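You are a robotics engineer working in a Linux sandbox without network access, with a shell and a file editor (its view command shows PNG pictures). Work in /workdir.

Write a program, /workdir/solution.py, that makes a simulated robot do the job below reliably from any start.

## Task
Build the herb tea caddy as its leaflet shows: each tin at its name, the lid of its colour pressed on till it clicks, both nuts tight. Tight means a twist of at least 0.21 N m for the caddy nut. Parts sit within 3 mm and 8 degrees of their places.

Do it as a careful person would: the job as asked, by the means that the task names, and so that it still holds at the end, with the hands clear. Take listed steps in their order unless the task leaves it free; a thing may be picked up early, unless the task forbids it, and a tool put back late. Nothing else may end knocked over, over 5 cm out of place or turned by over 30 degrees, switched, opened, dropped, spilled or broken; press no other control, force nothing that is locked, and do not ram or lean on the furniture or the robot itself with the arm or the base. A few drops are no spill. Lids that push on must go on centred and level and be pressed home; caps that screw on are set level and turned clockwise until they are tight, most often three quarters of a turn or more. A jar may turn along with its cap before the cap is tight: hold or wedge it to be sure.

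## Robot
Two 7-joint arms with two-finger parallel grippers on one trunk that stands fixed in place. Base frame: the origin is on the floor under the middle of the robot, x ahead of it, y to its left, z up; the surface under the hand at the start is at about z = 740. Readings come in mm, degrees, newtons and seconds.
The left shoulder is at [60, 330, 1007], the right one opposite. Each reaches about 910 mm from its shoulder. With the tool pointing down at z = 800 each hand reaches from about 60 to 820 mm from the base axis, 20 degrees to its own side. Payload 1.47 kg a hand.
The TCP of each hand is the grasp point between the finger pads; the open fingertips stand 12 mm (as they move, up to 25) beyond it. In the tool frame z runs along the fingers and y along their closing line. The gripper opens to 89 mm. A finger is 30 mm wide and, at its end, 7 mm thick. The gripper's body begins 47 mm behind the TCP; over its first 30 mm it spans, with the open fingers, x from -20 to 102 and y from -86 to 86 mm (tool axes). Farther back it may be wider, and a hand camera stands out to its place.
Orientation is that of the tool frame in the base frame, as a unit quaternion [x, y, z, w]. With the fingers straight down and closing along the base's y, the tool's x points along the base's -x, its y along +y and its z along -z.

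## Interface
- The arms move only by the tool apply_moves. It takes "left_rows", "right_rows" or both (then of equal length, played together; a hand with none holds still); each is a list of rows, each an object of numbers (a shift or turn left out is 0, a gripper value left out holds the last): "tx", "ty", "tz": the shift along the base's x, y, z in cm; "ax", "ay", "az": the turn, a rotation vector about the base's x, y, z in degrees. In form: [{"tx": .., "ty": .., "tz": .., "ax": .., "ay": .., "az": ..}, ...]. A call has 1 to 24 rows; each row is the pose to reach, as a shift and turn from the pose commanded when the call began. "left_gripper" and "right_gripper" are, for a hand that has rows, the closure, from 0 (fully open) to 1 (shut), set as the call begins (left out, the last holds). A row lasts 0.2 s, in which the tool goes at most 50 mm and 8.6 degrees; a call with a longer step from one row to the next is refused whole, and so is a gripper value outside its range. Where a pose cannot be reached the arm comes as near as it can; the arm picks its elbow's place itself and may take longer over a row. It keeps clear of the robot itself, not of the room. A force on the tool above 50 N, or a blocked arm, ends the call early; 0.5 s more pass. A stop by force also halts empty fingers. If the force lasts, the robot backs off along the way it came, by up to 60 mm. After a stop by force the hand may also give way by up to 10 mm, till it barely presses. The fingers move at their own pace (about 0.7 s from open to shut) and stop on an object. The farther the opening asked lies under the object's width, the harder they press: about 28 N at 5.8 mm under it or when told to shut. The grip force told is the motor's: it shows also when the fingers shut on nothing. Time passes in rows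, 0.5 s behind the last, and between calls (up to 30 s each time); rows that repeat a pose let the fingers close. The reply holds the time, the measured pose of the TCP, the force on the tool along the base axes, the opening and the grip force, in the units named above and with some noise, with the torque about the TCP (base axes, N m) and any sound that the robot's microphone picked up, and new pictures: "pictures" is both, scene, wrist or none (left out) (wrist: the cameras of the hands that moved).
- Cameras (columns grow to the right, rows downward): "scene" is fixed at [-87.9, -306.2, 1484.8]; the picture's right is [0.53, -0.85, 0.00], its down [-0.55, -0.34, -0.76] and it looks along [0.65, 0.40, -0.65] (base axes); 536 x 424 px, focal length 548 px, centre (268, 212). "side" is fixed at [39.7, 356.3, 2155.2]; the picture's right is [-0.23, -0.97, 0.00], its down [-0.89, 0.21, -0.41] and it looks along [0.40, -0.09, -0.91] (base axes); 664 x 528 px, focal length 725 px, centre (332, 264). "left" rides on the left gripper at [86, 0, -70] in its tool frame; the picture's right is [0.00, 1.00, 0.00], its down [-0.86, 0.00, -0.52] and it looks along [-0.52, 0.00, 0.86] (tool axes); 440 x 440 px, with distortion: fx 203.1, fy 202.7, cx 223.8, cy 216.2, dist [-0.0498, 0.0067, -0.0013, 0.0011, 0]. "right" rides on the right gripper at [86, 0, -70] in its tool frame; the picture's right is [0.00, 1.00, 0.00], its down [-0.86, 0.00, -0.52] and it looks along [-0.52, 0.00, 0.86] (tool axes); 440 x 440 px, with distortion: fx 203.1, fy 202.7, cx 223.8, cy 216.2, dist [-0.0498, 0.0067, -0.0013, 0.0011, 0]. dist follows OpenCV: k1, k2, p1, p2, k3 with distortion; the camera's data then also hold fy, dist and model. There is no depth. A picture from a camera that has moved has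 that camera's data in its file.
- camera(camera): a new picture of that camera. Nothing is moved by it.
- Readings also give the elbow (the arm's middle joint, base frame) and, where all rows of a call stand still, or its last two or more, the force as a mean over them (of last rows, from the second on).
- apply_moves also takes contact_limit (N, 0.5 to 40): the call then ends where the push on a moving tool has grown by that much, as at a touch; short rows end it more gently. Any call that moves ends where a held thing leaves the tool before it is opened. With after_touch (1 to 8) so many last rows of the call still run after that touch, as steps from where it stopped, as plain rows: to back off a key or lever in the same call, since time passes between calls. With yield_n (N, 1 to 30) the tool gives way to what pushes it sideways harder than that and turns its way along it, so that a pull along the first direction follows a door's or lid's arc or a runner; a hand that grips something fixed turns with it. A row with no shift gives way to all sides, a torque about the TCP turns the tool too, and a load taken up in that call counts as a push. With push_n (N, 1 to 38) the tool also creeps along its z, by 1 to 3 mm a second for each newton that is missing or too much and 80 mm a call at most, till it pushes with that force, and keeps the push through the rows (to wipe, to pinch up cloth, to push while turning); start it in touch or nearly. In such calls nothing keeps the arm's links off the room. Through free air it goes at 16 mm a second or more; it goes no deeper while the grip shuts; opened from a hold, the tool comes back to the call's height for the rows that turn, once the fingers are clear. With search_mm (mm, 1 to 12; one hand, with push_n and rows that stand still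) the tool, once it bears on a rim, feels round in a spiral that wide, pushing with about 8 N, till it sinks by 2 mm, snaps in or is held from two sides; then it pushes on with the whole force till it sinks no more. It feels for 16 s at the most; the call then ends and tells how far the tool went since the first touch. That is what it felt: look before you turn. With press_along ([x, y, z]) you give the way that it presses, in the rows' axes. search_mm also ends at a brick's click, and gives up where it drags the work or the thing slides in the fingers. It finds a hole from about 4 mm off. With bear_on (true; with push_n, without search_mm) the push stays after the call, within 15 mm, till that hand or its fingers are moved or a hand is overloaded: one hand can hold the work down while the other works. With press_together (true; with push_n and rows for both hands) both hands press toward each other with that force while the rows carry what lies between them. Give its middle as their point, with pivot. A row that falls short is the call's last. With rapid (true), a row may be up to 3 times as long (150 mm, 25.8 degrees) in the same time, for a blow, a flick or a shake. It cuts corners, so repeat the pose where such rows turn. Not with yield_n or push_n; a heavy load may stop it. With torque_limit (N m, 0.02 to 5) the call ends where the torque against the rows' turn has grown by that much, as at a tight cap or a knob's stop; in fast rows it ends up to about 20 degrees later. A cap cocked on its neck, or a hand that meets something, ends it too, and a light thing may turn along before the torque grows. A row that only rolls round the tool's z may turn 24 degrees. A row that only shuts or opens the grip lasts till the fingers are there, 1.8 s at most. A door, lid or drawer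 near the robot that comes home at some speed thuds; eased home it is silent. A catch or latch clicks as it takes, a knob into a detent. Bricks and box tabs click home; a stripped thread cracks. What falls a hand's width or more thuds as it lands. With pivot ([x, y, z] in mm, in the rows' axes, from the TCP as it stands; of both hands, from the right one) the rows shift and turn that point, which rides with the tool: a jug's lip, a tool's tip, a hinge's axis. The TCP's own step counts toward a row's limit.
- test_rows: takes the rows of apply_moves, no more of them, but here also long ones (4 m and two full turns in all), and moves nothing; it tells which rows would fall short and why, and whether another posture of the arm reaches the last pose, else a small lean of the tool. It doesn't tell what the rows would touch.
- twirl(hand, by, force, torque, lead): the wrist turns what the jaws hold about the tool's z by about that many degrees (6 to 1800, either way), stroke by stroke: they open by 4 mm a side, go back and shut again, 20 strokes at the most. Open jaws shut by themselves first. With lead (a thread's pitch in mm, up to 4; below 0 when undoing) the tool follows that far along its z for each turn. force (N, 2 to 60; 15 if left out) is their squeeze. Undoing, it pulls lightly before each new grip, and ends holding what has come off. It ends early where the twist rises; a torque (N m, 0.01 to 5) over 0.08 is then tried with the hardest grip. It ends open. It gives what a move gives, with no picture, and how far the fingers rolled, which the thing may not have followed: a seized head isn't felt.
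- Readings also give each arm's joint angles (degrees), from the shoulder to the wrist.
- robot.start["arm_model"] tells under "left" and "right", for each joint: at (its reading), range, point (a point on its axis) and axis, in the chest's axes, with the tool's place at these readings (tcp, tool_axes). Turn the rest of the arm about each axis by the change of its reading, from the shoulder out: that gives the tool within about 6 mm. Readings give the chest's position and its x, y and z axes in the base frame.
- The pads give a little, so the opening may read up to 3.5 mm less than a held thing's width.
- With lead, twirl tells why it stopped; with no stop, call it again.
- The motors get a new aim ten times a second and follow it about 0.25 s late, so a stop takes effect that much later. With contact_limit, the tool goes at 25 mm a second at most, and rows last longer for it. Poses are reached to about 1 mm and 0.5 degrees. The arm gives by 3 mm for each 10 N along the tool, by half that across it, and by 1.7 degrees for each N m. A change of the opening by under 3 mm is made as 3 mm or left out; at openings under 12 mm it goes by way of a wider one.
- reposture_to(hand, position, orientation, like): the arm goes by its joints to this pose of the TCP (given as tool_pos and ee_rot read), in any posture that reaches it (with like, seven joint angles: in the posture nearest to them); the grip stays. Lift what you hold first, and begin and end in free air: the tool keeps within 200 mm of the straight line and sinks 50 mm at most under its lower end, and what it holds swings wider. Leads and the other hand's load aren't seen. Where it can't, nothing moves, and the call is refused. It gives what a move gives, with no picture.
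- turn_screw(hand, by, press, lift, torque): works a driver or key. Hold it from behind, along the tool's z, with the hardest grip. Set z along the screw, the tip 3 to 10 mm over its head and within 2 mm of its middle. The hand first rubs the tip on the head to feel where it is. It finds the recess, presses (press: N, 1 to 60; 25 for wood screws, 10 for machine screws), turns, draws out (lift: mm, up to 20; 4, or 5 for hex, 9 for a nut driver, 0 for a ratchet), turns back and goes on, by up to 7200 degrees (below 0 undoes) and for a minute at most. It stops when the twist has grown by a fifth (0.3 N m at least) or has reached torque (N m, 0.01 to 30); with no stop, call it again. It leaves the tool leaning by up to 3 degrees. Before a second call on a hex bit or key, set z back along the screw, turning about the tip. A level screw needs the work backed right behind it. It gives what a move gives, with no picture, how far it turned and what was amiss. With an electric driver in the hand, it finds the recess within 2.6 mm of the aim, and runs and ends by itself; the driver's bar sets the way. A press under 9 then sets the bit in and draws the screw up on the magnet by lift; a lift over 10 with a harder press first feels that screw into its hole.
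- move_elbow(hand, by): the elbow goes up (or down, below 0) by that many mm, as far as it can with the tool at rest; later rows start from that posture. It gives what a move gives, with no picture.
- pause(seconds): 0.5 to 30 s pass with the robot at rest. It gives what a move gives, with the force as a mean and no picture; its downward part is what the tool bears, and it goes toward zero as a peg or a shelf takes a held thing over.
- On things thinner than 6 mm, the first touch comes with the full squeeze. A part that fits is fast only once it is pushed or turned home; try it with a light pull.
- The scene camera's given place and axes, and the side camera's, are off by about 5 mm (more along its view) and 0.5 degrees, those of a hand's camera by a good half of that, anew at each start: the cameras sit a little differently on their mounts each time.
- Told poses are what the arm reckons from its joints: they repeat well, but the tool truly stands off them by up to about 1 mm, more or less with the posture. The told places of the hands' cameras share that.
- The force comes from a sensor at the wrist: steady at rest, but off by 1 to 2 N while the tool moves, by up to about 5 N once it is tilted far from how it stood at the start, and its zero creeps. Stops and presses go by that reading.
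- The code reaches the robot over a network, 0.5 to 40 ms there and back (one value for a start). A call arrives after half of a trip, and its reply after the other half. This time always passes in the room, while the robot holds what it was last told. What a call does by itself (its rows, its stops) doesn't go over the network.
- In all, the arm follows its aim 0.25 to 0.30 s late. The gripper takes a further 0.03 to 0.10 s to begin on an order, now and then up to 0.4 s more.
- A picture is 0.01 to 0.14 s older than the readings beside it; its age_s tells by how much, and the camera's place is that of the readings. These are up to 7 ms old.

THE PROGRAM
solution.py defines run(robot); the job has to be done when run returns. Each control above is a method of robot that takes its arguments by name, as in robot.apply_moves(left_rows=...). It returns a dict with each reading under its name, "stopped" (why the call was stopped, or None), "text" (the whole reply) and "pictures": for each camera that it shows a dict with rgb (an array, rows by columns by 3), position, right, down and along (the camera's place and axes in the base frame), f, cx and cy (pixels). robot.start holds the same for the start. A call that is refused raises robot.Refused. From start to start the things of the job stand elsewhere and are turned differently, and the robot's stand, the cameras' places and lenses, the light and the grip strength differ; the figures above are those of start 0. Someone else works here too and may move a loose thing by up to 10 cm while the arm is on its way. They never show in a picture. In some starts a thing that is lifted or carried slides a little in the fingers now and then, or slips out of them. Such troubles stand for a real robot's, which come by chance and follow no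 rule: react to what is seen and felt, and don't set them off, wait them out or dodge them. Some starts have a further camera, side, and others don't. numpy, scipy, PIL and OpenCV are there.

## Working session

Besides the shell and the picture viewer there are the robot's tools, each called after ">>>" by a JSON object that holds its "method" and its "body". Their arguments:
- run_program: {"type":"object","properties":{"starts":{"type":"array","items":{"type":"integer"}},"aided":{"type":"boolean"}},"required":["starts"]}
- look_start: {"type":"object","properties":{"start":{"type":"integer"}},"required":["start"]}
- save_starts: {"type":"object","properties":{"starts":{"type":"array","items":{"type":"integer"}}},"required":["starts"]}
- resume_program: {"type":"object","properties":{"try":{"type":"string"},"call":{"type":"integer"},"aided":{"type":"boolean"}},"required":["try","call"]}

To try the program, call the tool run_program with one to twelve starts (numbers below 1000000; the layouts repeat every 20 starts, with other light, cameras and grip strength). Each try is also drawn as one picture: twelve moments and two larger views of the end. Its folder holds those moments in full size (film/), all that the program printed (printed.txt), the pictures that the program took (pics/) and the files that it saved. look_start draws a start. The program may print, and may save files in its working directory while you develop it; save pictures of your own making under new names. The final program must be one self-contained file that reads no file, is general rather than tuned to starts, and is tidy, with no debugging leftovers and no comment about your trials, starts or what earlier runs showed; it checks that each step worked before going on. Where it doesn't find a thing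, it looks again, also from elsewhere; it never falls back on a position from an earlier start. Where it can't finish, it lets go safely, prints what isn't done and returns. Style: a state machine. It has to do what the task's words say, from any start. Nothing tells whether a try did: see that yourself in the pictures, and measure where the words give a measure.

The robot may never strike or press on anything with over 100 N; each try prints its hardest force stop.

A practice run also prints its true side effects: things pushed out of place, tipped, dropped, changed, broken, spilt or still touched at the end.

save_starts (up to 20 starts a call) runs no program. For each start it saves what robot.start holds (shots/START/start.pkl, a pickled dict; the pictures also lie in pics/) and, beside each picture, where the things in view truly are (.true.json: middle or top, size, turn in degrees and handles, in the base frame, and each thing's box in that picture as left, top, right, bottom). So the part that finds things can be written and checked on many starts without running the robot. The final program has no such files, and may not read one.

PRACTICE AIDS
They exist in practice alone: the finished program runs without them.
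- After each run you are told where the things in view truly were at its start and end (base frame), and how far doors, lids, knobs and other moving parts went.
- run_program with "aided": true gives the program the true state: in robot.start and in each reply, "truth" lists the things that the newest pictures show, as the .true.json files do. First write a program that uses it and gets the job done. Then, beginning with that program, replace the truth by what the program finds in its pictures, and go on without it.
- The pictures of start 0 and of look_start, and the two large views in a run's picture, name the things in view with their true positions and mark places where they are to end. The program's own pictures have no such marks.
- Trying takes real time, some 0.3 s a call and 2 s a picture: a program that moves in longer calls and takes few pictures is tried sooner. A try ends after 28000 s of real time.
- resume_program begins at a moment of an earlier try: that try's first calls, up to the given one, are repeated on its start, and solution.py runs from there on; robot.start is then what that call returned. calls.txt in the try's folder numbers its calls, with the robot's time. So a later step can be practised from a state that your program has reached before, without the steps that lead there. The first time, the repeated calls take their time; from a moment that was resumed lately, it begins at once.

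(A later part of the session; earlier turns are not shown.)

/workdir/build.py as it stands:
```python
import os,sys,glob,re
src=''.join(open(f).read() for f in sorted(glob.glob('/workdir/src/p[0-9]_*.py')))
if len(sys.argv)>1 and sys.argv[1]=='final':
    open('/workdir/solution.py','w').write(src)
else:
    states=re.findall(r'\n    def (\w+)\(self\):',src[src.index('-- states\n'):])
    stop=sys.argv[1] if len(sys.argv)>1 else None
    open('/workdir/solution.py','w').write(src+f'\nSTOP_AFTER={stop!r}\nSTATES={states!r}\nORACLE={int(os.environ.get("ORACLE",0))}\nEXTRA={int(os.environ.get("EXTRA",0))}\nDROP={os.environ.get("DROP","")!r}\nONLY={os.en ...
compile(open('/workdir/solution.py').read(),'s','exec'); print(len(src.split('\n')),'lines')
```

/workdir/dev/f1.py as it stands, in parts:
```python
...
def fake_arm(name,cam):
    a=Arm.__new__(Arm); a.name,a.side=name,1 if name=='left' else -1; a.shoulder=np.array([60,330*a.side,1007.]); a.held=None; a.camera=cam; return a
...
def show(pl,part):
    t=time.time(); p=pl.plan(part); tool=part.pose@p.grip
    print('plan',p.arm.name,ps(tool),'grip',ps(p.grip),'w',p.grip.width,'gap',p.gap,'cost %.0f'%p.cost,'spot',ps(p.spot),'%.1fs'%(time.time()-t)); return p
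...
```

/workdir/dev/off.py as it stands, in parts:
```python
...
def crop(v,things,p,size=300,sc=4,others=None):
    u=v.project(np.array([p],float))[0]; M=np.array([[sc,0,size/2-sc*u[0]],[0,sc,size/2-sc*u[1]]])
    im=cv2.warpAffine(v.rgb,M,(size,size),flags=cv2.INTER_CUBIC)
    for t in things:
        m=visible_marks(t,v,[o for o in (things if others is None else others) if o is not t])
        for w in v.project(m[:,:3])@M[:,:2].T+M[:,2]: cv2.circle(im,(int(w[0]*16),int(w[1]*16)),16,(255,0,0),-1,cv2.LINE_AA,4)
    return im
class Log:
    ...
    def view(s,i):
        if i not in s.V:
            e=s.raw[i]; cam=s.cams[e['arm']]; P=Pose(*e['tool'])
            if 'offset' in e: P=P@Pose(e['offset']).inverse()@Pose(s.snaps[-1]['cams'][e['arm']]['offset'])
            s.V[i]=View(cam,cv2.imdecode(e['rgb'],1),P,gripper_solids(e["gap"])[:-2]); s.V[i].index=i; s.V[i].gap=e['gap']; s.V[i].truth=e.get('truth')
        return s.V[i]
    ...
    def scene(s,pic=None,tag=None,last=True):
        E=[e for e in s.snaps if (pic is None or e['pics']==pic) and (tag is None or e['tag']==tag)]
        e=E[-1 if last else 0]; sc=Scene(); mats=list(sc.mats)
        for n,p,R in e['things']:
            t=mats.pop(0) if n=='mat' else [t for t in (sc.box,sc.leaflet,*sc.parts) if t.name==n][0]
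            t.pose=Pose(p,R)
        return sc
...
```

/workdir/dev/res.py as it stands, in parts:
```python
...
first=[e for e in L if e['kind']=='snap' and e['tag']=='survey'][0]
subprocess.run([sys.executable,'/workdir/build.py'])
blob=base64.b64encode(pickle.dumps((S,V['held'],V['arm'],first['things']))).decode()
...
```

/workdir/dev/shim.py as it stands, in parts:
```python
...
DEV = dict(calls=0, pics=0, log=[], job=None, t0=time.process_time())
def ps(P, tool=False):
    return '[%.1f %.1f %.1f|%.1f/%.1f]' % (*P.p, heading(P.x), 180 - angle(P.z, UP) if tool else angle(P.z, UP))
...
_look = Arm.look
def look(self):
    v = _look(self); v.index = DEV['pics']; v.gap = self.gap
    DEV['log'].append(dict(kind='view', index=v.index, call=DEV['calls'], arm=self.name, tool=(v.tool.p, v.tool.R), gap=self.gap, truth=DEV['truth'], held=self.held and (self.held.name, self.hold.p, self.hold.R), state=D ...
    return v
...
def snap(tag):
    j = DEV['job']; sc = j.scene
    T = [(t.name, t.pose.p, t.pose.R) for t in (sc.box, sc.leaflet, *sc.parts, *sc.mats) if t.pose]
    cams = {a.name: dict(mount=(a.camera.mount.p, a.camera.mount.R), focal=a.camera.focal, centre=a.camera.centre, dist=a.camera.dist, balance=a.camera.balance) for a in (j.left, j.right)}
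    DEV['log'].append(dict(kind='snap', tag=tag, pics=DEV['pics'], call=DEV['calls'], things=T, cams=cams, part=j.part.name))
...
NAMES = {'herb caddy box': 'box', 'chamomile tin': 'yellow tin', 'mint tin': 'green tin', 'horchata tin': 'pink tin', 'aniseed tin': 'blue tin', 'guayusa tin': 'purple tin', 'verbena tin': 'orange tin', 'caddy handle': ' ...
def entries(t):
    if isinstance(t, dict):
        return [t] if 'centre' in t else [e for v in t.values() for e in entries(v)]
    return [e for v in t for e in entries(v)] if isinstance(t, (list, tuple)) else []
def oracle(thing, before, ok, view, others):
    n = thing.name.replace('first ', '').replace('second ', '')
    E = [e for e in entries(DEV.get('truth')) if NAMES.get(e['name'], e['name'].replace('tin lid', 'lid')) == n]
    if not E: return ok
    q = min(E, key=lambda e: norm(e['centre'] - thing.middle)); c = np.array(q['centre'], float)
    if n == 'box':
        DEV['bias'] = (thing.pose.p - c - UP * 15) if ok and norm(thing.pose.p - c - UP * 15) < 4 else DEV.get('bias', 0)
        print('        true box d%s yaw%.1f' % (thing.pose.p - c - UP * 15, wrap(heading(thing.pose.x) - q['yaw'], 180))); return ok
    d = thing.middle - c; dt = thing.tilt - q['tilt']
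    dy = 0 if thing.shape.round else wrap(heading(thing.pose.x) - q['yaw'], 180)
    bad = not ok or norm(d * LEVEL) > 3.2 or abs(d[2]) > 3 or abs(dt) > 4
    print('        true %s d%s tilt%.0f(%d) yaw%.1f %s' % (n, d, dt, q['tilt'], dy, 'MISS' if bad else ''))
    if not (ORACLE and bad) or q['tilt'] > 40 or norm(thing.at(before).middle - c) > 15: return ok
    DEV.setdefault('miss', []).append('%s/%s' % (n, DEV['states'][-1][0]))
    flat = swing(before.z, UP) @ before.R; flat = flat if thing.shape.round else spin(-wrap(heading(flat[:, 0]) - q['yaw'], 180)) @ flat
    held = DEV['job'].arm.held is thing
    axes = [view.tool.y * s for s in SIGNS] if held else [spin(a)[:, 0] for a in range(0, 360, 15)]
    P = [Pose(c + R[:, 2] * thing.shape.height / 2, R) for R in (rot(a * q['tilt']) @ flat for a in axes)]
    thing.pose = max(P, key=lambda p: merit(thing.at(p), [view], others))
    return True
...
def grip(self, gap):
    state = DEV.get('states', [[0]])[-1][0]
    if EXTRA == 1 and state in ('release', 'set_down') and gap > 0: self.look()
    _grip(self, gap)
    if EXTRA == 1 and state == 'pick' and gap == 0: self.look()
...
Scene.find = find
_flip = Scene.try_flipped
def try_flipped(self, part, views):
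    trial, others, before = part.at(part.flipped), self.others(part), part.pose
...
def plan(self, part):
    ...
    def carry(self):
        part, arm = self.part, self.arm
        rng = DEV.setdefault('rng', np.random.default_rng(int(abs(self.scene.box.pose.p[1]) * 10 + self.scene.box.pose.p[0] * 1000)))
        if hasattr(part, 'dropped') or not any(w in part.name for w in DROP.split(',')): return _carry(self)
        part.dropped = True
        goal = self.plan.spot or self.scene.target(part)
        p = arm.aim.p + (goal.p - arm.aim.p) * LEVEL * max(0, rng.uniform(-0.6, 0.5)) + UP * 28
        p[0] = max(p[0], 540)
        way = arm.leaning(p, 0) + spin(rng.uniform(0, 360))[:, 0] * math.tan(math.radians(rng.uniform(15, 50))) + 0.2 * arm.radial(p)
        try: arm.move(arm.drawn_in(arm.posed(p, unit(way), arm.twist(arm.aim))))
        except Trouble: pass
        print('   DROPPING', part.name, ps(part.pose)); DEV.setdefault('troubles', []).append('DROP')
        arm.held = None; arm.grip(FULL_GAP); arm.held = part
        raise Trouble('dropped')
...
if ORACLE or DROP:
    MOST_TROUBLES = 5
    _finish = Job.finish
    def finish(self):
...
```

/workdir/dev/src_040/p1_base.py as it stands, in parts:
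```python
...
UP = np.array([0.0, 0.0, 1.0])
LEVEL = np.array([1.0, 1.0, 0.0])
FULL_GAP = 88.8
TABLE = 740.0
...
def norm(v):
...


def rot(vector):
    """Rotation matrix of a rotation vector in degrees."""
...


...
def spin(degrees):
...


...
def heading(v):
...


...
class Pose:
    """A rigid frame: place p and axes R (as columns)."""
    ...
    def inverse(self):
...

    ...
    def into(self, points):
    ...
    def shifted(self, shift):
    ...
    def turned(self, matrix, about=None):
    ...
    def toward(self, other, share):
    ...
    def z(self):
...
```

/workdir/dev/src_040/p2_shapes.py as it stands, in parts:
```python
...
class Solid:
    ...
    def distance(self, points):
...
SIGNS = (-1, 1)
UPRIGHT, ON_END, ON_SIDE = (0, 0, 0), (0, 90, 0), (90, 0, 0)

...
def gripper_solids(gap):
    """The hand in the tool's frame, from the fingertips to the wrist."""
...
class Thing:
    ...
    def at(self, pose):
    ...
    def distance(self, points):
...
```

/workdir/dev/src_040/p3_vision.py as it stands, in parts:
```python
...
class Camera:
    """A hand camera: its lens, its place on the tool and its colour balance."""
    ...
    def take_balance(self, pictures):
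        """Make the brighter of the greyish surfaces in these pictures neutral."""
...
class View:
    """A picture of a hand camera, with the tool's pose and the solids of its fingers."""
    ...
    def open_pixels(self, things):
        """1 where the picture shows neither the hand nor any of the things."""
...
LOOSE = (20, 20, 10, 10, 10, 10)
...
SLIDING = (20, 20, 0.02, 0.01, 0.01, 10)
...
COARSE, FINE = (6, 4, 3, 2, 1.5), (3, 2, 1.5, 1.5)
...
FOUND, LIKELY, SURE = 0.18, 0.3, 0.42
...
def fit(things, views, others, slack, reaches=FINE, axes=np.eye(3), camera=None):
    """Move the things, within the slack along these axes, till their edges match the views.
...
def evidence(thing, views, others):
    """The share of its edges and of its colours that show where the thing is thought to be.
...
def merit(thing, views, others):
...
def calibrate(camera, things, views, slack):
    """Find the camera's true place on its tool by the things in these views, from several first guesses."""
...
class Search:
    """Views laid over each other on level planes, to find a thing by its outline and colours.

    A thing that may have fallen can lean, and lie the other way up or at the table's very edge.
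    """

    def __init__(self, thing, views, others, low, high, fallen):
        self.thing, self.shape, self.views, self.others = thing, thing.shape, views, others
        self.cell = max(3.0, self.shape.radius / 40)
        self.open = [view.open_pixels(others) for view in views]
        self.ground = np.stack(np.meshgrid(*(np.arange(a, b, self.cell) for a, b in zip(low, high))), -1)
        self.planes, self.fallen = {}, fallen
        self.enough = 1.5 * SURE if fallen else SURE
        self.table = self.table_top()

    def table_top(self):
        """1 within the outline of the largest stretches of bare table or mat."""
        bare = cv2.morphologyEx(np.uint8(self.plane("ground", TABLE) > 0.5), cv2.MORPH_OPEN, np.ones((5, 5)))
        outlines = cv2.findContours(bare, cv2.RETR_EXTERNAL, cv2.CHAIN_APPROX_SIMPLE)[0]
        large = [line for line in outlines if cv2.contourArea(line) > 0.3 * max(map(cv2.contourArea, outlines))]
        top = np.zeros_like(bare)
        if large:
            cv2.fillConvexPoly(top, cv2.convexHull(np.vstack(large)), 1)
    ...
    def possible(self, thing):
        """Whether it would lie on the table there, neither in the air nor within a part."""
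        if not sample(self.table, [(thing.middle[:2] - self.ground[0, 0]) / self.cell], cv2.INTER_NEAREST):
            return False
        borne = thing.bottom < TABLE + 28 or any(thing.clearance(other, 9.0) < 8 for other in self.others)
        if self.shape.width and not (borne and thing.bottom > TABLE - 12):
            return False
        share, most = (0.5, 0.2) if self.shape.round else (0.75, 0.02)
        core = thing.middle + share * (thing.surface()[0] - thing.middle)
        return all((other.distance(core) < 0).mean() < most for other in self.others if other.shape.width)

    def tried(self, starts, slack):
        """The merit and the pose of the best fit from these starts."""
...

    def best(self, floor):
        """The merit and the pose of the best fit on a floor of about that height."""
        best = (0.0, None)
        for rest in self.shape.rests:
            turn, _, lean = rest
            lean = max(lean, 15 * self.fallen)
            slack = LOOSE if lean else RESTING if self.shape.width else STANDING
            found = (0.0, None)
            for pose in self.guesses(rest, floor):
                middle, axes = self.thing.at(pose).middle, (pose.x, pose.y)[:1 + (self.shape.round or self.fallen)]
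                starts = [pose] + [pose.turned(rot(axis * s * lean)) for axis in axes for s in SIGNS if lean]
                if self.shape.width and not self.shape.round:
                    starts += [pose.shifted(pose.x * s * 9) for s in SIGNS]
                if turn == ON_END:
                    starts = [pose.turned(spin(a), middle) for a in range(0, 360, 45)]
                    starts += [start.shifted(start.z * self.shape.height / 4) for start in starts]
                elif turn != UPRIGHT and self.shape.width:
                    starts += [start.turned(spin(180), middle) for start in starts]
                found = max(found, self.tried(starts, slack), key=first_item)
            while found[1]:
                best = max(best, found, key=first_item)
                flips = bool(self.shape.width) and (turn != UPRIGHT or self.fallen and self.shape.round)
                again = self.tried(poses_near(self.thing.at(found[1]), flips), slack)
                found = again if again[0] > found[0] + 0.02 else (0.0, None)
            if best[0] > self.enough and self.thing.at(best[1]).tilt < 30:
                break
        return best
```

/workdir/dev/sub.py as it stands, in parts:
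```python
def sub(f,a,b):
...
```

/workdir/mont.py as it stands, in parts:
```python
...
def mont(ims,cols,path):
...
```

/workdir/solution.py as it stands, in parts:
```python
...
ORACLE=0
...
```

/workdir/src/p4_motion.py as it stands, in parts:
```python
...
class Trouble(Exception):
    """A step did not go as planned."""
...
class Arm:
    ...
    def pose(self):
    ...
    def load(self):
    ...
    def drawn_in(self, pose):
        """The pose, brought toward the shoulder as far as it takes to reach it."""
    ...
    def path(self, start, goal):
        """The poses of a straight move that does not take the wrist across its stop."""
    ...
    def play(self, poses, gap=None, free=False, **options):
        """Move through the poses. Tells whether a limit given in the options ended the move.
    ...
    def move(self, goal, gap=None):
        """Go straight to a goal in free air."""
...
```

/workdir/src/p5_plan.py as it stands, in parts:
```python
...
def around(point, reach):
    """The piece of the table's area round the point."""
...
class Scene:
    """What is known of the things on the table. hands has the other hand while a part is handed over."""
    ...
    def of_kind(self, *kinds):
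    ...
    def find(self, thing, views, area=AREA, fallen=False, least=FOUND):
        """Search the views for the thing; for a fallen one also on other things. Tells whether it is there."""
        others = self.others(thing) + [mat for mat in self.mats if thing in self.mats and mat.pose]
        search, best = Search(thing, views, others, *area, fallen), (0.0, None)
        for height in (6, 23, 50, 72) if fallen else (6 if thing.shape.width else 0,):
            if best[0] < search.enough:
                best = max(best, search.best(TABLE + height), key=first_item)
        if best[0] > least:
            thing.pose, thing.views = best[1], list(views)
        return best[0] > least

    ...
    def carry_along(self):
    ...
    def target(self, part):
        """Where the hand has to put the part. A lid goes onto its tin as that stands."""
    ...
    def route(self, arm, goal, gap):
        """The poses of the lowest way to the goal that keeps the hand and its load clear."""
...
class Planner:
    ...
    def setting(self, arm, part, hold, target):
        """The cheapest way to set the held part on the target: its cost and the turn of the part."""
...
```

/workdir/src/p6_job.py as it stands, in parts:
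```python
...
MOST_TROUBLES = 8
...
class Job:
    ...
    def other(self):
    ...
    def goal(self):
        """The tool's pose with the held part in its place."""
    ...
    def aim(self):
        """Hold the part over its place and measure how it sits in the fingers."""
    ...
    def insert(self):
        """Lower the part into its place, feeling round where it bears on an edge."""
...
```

```bash
cd /workdir && rm -rf dev/src_043 && cp -r src dev/src_043 && cat dev/sub.py && cat > /tmp/e.py <<'E'
import sys; sys.path.insert(0,'dev')
from sub import sub
sub('p2','UPRIGHT, ON_END, ON_SIDE = (0, 0, 0), (0, 90, 0), (90, 0, 0)','UPRIGHT, SLANTED, ON_END, ON_SIDE = (0, 0, 0), (0, 45, 0), (0, 90, 0), (90, 0, 0)')
sub('p3','''    A thing that may have fallen can lean, and lie the other way up or at the table's very edge.
    """

    def __init__(self, thing, views, others, low, high, fallen):
        self.thing, self.shape, self.views, self.others = thing, thing.shape, views, others
        self.cell = max(3.0, self.shape.radius / 40)
        self.open = [view.open_pixels(others) for view in views]
        self.ground = np.stack(np.meshgrid(*(np.arange(a, b, self.cell) for a, b in zip(low, high))), -1)
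        self.planes, self.fallen = {}, fallen
        self.enough = 1.5 * SURE if fallen else SURE
        self.table = self.table_top()
''','''    A thing that may have fallen can lean, and lie the other way up or at the table's very edge.
    The pixels that show other things are left out, unless it is looked for on top of them.
    """

    def __init__(self, thing, views, others, area, fallen, on_top=False):
        self.thing, self.shape, self.views, self.others = thing, thing.shape, views, others
        self.cell = max(3.0, self.shape.radius / 40)
        self.open = [view.open_pixels([] if on_top else others) for view in views]
        self.ground = np.stack(np.meshgrid(*(np.arange(a, b, self.cell) for a, b in zip(*area))), -1)
        self.planes, self.fallen = {}, fallen
        self.table = np.ones(self.ground.shape[:2], np.uint8) if on_top else self.table_top()
''')
sub('p3','''        return all((other.distance(core) < 0).mean() < most for other in self.others if other.shape.width)
''','''        return all((other.distance(core) < 0).mean() < most for other in self.others
                   if other.shape.width or other.name == "box")
''')
sub('p3','''    def best(self, floor):
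        """The merit and the pose of the best fit on a floor of about that height."""
        best = (0.0, None)
        for rest in self.shape.rests:
''','''    def best(self, floor, enough):
        """The merit and the pose of the best fit on a floor of about that height."""
        best = (0.0, None)
        for rest in self.shape.rests + [(SLANTED, 360, 0)] * (self.fallen and self.shape.round):
''')
sub('p3','                if turn == ON_END:\n','                if turn in (ON_END, SLANTED):\n')
sub('p3','            if best[0] > self.enough and','            if best[0] > enough and')
sub('p5','''        """Search the views for the thing; for a fallen one also on other things. Tells whether it is there."""
        others = self.others(thing) + [mat for mat in self.mats if thing in self.mats and mat.pose]
        search, best = Search(thing, views, others, *area, fallen), (0.0, None)
        for height in (6, 23, 50, 72) if fallen else (6 if thing.shape.width else 0,):
            if best[0] < search.enough:
                best = max(best, search.best(TABLE + height), key=first_item)
''','''        """Search the views for the thing; for a fallen one also in and on the box. Tells whether it is there."""
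        others = self.others(thing) + [mat for mat in self.mats if thing in self.mats and mat.pose]
        search, best, enough = Search(thing, views, others, area, fallen), (0.0, None), SURE
        floors = [(search, 6 if thing.shape.width else 0)]
        if fallen:
            on_box, enough = Search(thing, views, others, around(self.box.pose.p, 160), True, True), 1.5 * SURE
            best = on_box.tried([self.box.pose @ part.place for part in self.of_kind(thing.handling)], LOOSE)
            floors += [(search, 23), (on_box, 50), (on_box, 28), (on_box, 74), (on_box, 13), (search, 72)]
        for search, height in floors:
            if best[0] < enough:
                best = max(best, search.best(TABLE + height, enough), key=first_item)
''')
E
python /tmp/e.py && python - <<'E'
s=open('/workdir/dev/shim.py').read()
s=s.replace('''        part.dropped = True
''','''        if OVER:
            box = self.scene.box.pose
            if arm.hold.z[2] > -0.5 or self.plan.spot or arm is not self.left or part is not self.scene.next_part: return _carry(self)
            self.turn = self.planner.setting(arm, part, arm.hold, self.scene.target(part))[1]
            if self.turn is None: return _carry(self)
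            part.dropped = True
            if rng.uniform() > OVER: return _carry(self)
            way = [arm.aim] + self.scene.route(arm, self.goal().shifted(UP * part.handling.hover), arm.gap)
            fine = [(k, a.toward(b, f)) for k, (a, b) in enumerate(itertools.pairwise(way)) for f in (0.33, 0.66, 1)]
            fine = [(k, p) for k, p in fine if (np.abs(box.into(p.p)[:2]) < (125, 85)).all()] or fine[-1:]
            k, p = fine[rng.integers(len(fine))]
            if k: arm.play(way[1:k + 1], free=True)
            p = p.turned(rot(spin(rng.uniform(0, 360))[:, 0] * rng.uniform(0, 12))).shifted(UP * (8 if part.shape.round else 14) + rng.uniform(-10, 10, 3) * LEVEL)
            try: arm.move(arm.aim.shifted(UP * 10)); arm.move(arm.drawn_in(p))
            except Trouble: pass
            print('   DROPPING', part.name, ps(box.inverse() @ part.pose)); DEV.setdefault('troubles', []).append('DROP')
            arm.held = None; arm.grip(min(FULL_GAP, arm.gap + 14)); arm.grip(0); arm.held = part
            raise Trouble('dropped')
        part.dropped = True
''')
s=s.replace('''_flip = Scene.try_flipped
''','''_near = Scene.find_near
def find_near(self, part, views, centre):
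    DEV['log'].append(dict(kind='near', name=part.name, views=[v.index for v in views], centre=centre, seats=[p.name for p in self.parts if p.seat])); snap('near')
    ok = _near(self, part, views, centre)
    n = part.name.replace('first ', '').replace('second ', '')
    E = [e for v in views for e in entries(v.truth) if NAMES.get(e['name'], e['name'].replace('tin lid', 'lid')) == n
         and not any(norm(o.middle - e['centre']) < 5 for o in self.parts if o.pose and o is not part and o.shape.radius == part.shape.radius)]
    if not E: return ok
    q = min(E, key=lambda e: norm(e['centre'] - centre)); c = np.array(q['centre'], float)
    bad = not ok or norm(part.middle - c) > 5 or abs(part.tilt - q['tilt']) > 10
    print('        NEAR true %s at box %s tilt %d yaw %d %s' % (n, self.box.pose.into(c), q['tilt'], q['yaw'], 'NEARMISS' if bad else 'found'))
    if not (bad and OVER): return ok
    DEV.setdefault('miss', []).append(n + '/near')
    others = self.others(part); R = [rot(spin(a)[:, 0] * q['tilt']) for a in range(0, 360, 15)]
    if not part.shape.round:
        R = [spin(q['yaw'] - heading((r @ spin(b))[:, 0]) + h) @ r @ spin(b) for r in R[:1] for b in range(0, 360, 15) for h in (0, 90)]
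    T = [part.at(Pose(c + r[:, 2] * part.shape.height / 2, r)) for r in R]
    for t in T: fit([t], views, others, (1, 1, 1, 5, 5, 5), COARSE)
    t = max(T, key=lambda t: merit(t, views, others)); part.pose, part.views = t.pose, list(views)
    print('        oracle', ps(t.pose), 'e%.2f c%.2f' % evidence(t, views, others))
    return True
Scene.find_near = find_near
_flip = Scene.try_flipped
''')
s=s.replace("v = _look(self); v.index = DEV['pics']; v.gap = self.gap","v = _look(self); v.index = DEV['pics']; v.gap = self.gap; v.truth = DEV['truth']")
open('/workdir/dev/shim.py','w').write(s)
b=open('/workdir/build.py').read()
b=b.replace('''\\nEXTRA=''','''\\nOVER={float(os.environ.get("OVER",0))}\\nEXTRA=''',1)
open('/workdir/build.py','w').write(b)
E
cat > dev/n152.py <<'E'
exec(open('/workdir/dev/off.py').read())
import json,re
R='/workdir/runs/043_start152/'
def pic(n):
    d=json.load(open(R+f'pics/{n}.json')); d['rgb']=cv2.imread(R+f'pics/{n}.png')[:,:,::-1].copy(); return d
p0=pic('000_left'); print({k:v for k,v in p0.items() if k!='rgb'})
E
python dev/n152.py; cat runs/043_start152/pics/312_left.json | head -c 600; head -30 runs/043_start152/printed.txt | cut -c1-150 | tail -3
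```

```text
def sub(f,a,b):
    f=[g for g in __import__('glob').glob('/workdir/src/p*.py')+['/workdir/dev/shim.py'] if f in g][0]
    s=open(f).read(); assert s.count(a)==1,(f,s.count(a),a); open(f,'w').write(s.replace(a,b))
{'position': [408.4, 198.0, 1065.4], 'right': [0.0018, 1.0, 0.0006], 'down': [0.8559, -0.0018, 0.5172], 'along': [0.5172, -0.0004, -0.8559], 'f': 203.1, 'cx': 223.8, 'cy': 216.2, 'fy': 202.7, 'dist': [-0.0498, 0.0067, -0.0013, 0.0011, 0], 'model': 'radial', 'age_s': 0.049}
{"position": [575.6, 126.1, 1030.0], "right": [-0.8802, 0.4746, -0.0031], "down": [0.4043, 0.7532, 0.5189], "along": [0.2486, 0.4555, -0.8548], "f": 203.1, "cx": 223.8, "cy": 216.2, "fy": 202.7, "dist": [-0.0498, 0.0067, -0.0013, 0.0011, 0], "model": "radial", "age_s": 0.026}    find orange lid e0.90 c0.94 [586.7 -3.5 762.5|-0.0/0.1] 3s
    find purple lid e0.83 c0.96 [588.7 -107.2 763.4|-0.7/2.2] 3s
    find blue lid e0.77 c0.96 [596.2 -188.1 759.3|0.1/1.5] 3s
```

```bash
cd /workdir && export OMP_NUM_THREADS=1 OPENBLAS_NUM_THREADS=1 && cat > dev/n152.py <<'E'
exec(open('/workdir/dev/off.py').read())
import json,re
R='/workdir/runs/043_start152/'
def pic(n):
    d=json.load(open(R+f'pics/{n}.json')); d['rgb']=cv2.imread(R+f'pics/{n}.png')[:,:,::-1].copy(); return d
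def P(d): return Pose(d['position'],Rotation.from_matrix(np.array([d['right'],d['down'],d['along']]).T).as_matrix())
M=Pose([86,0,-70],Rotation.from_matrix(np.array([[0,1,0],[-.856,0,-.517],[-.517,0,.856]]).T).as_matrix())
D=[pic(n+'_left') for n in ('312','315','317')]; cam=Camera(D[0],P(D[0])@M.inverse())
cam.take_balance([pic(n+'_left')['rgb'] for n in ('021','024','026','028','031','033')])
V=[View(cam,d['rgb'],P(d)@M.inverse(),gripper_solids(88.8)[:-2]) for d in D]
sc=Scene(); sc.box.pose=Pose([627.6,219,789.7],spin(152.1))
calibrate(cam,[sc.box],V,SLIDING); print(ps(sc.box.pose),cam.mount.p)
for p in sc.parts[:7]: p.seat=p.place
sc.carry_along(); part=sc.parts[7]; part.disturbed=True
t=time.time(); print(sc.find_near(part,V,np.array([641,246,760.])),ps(part.pose),part.middle,evidence(part,V,sc.others(part)),time.time()-t)
mont([crop(v,sc.others(),part.middle,400,3.5) for v in V],3,'/tmp/a.png')
exec(open('/workdir/dev/f1.py').read().split('\n',1)[1].split('def setup')[0]); exec('def show'+open('/workdir/dev/f1.py').read().split('def show')[1].split('def chain')[0])
sc.mats[0].pose=Pose([628.4,512.7,749.2],spin(-2.3)); sc.mats[1].pose=Pose([630,-102.7,749.2],spin(4.9))
show(Planner(sc,fake_arm('left',cam),fake_arm('right',cam)),part)
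E
python dev/n152.py
```

```text
[626.7 218.9 789.7|152/0] [ 86.2  -1.8 -71. ]
True [652.4 267.9 775.0|58/88] [640.4 240.4 774.2] (np.float64(0.5309889103047718), np.float32(0.6994593)) 37.4721405506134Traceback (most recent call last):
  File "/workdir/dev/n152.py", line 19, in <module>
    show(Planner(sc,fake_arm('left',cam),fake_arm('right',cam)),part)
    ~~~~^^^^^^^^^^^^^^^^^^^^^^^^^^^^^^^^^^^^^^^^^^^^^^^^^^^^^^^^^^^^^
  File "<string>", line 2, in show
AttributeError: 'NoneType' object has no attribute 'grip'
```

View /tmp/a.png

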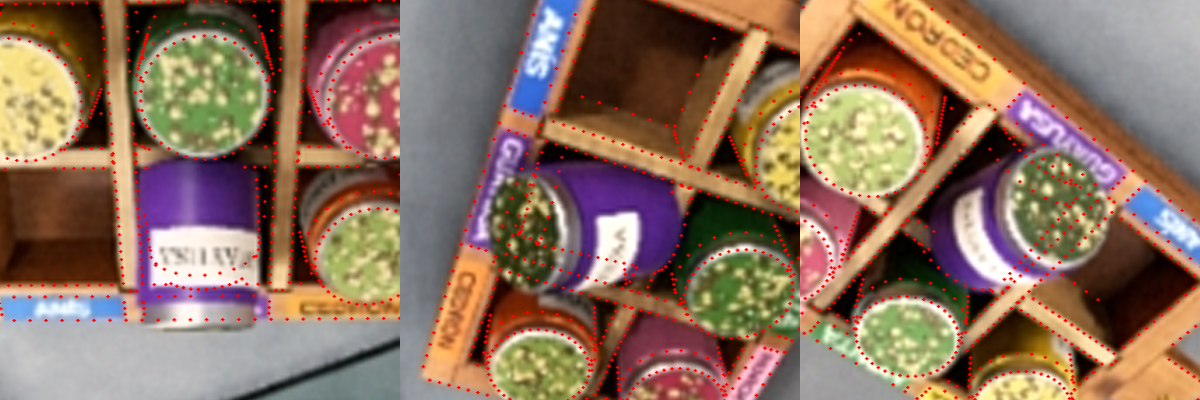

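```bash
cd /workdir && python - <<'E'
s=open('/workdir/dev/shim.py').read()
s=s.replace('''    ok = _near(self, part, views, centre)
''','''    ok = False if OVER and ORACLE and 'nut' not in part.name and part.name != 'orange lid' else _near(self, part, views, centre)
''')
s=s.replace("    if not E: return ok\n    q = min(E, key=lambda e: norm(e['centre'] - centre))","    if not E: return ok or _near(self, part, views, centre)\n    q = min(E, key=lambda e: norm(e['centre'] - centre))")
s=s.replace("if not (ORACLE and bad) or","if OVER or not (ORACLE and bad) or")
s=s.replace("    MOST_TROUBLES = 5\n","    MOST_TROUBLES = 4 if OVER else 5\n")
open('/workdir/dev/shim.py','w').write(s)
E
ORACLE=1 OVER=0.7 DROP=divider,tin,lid,handle ONLY=divider,tin,lid,handle python build.py
```

```text
2189 lines
```

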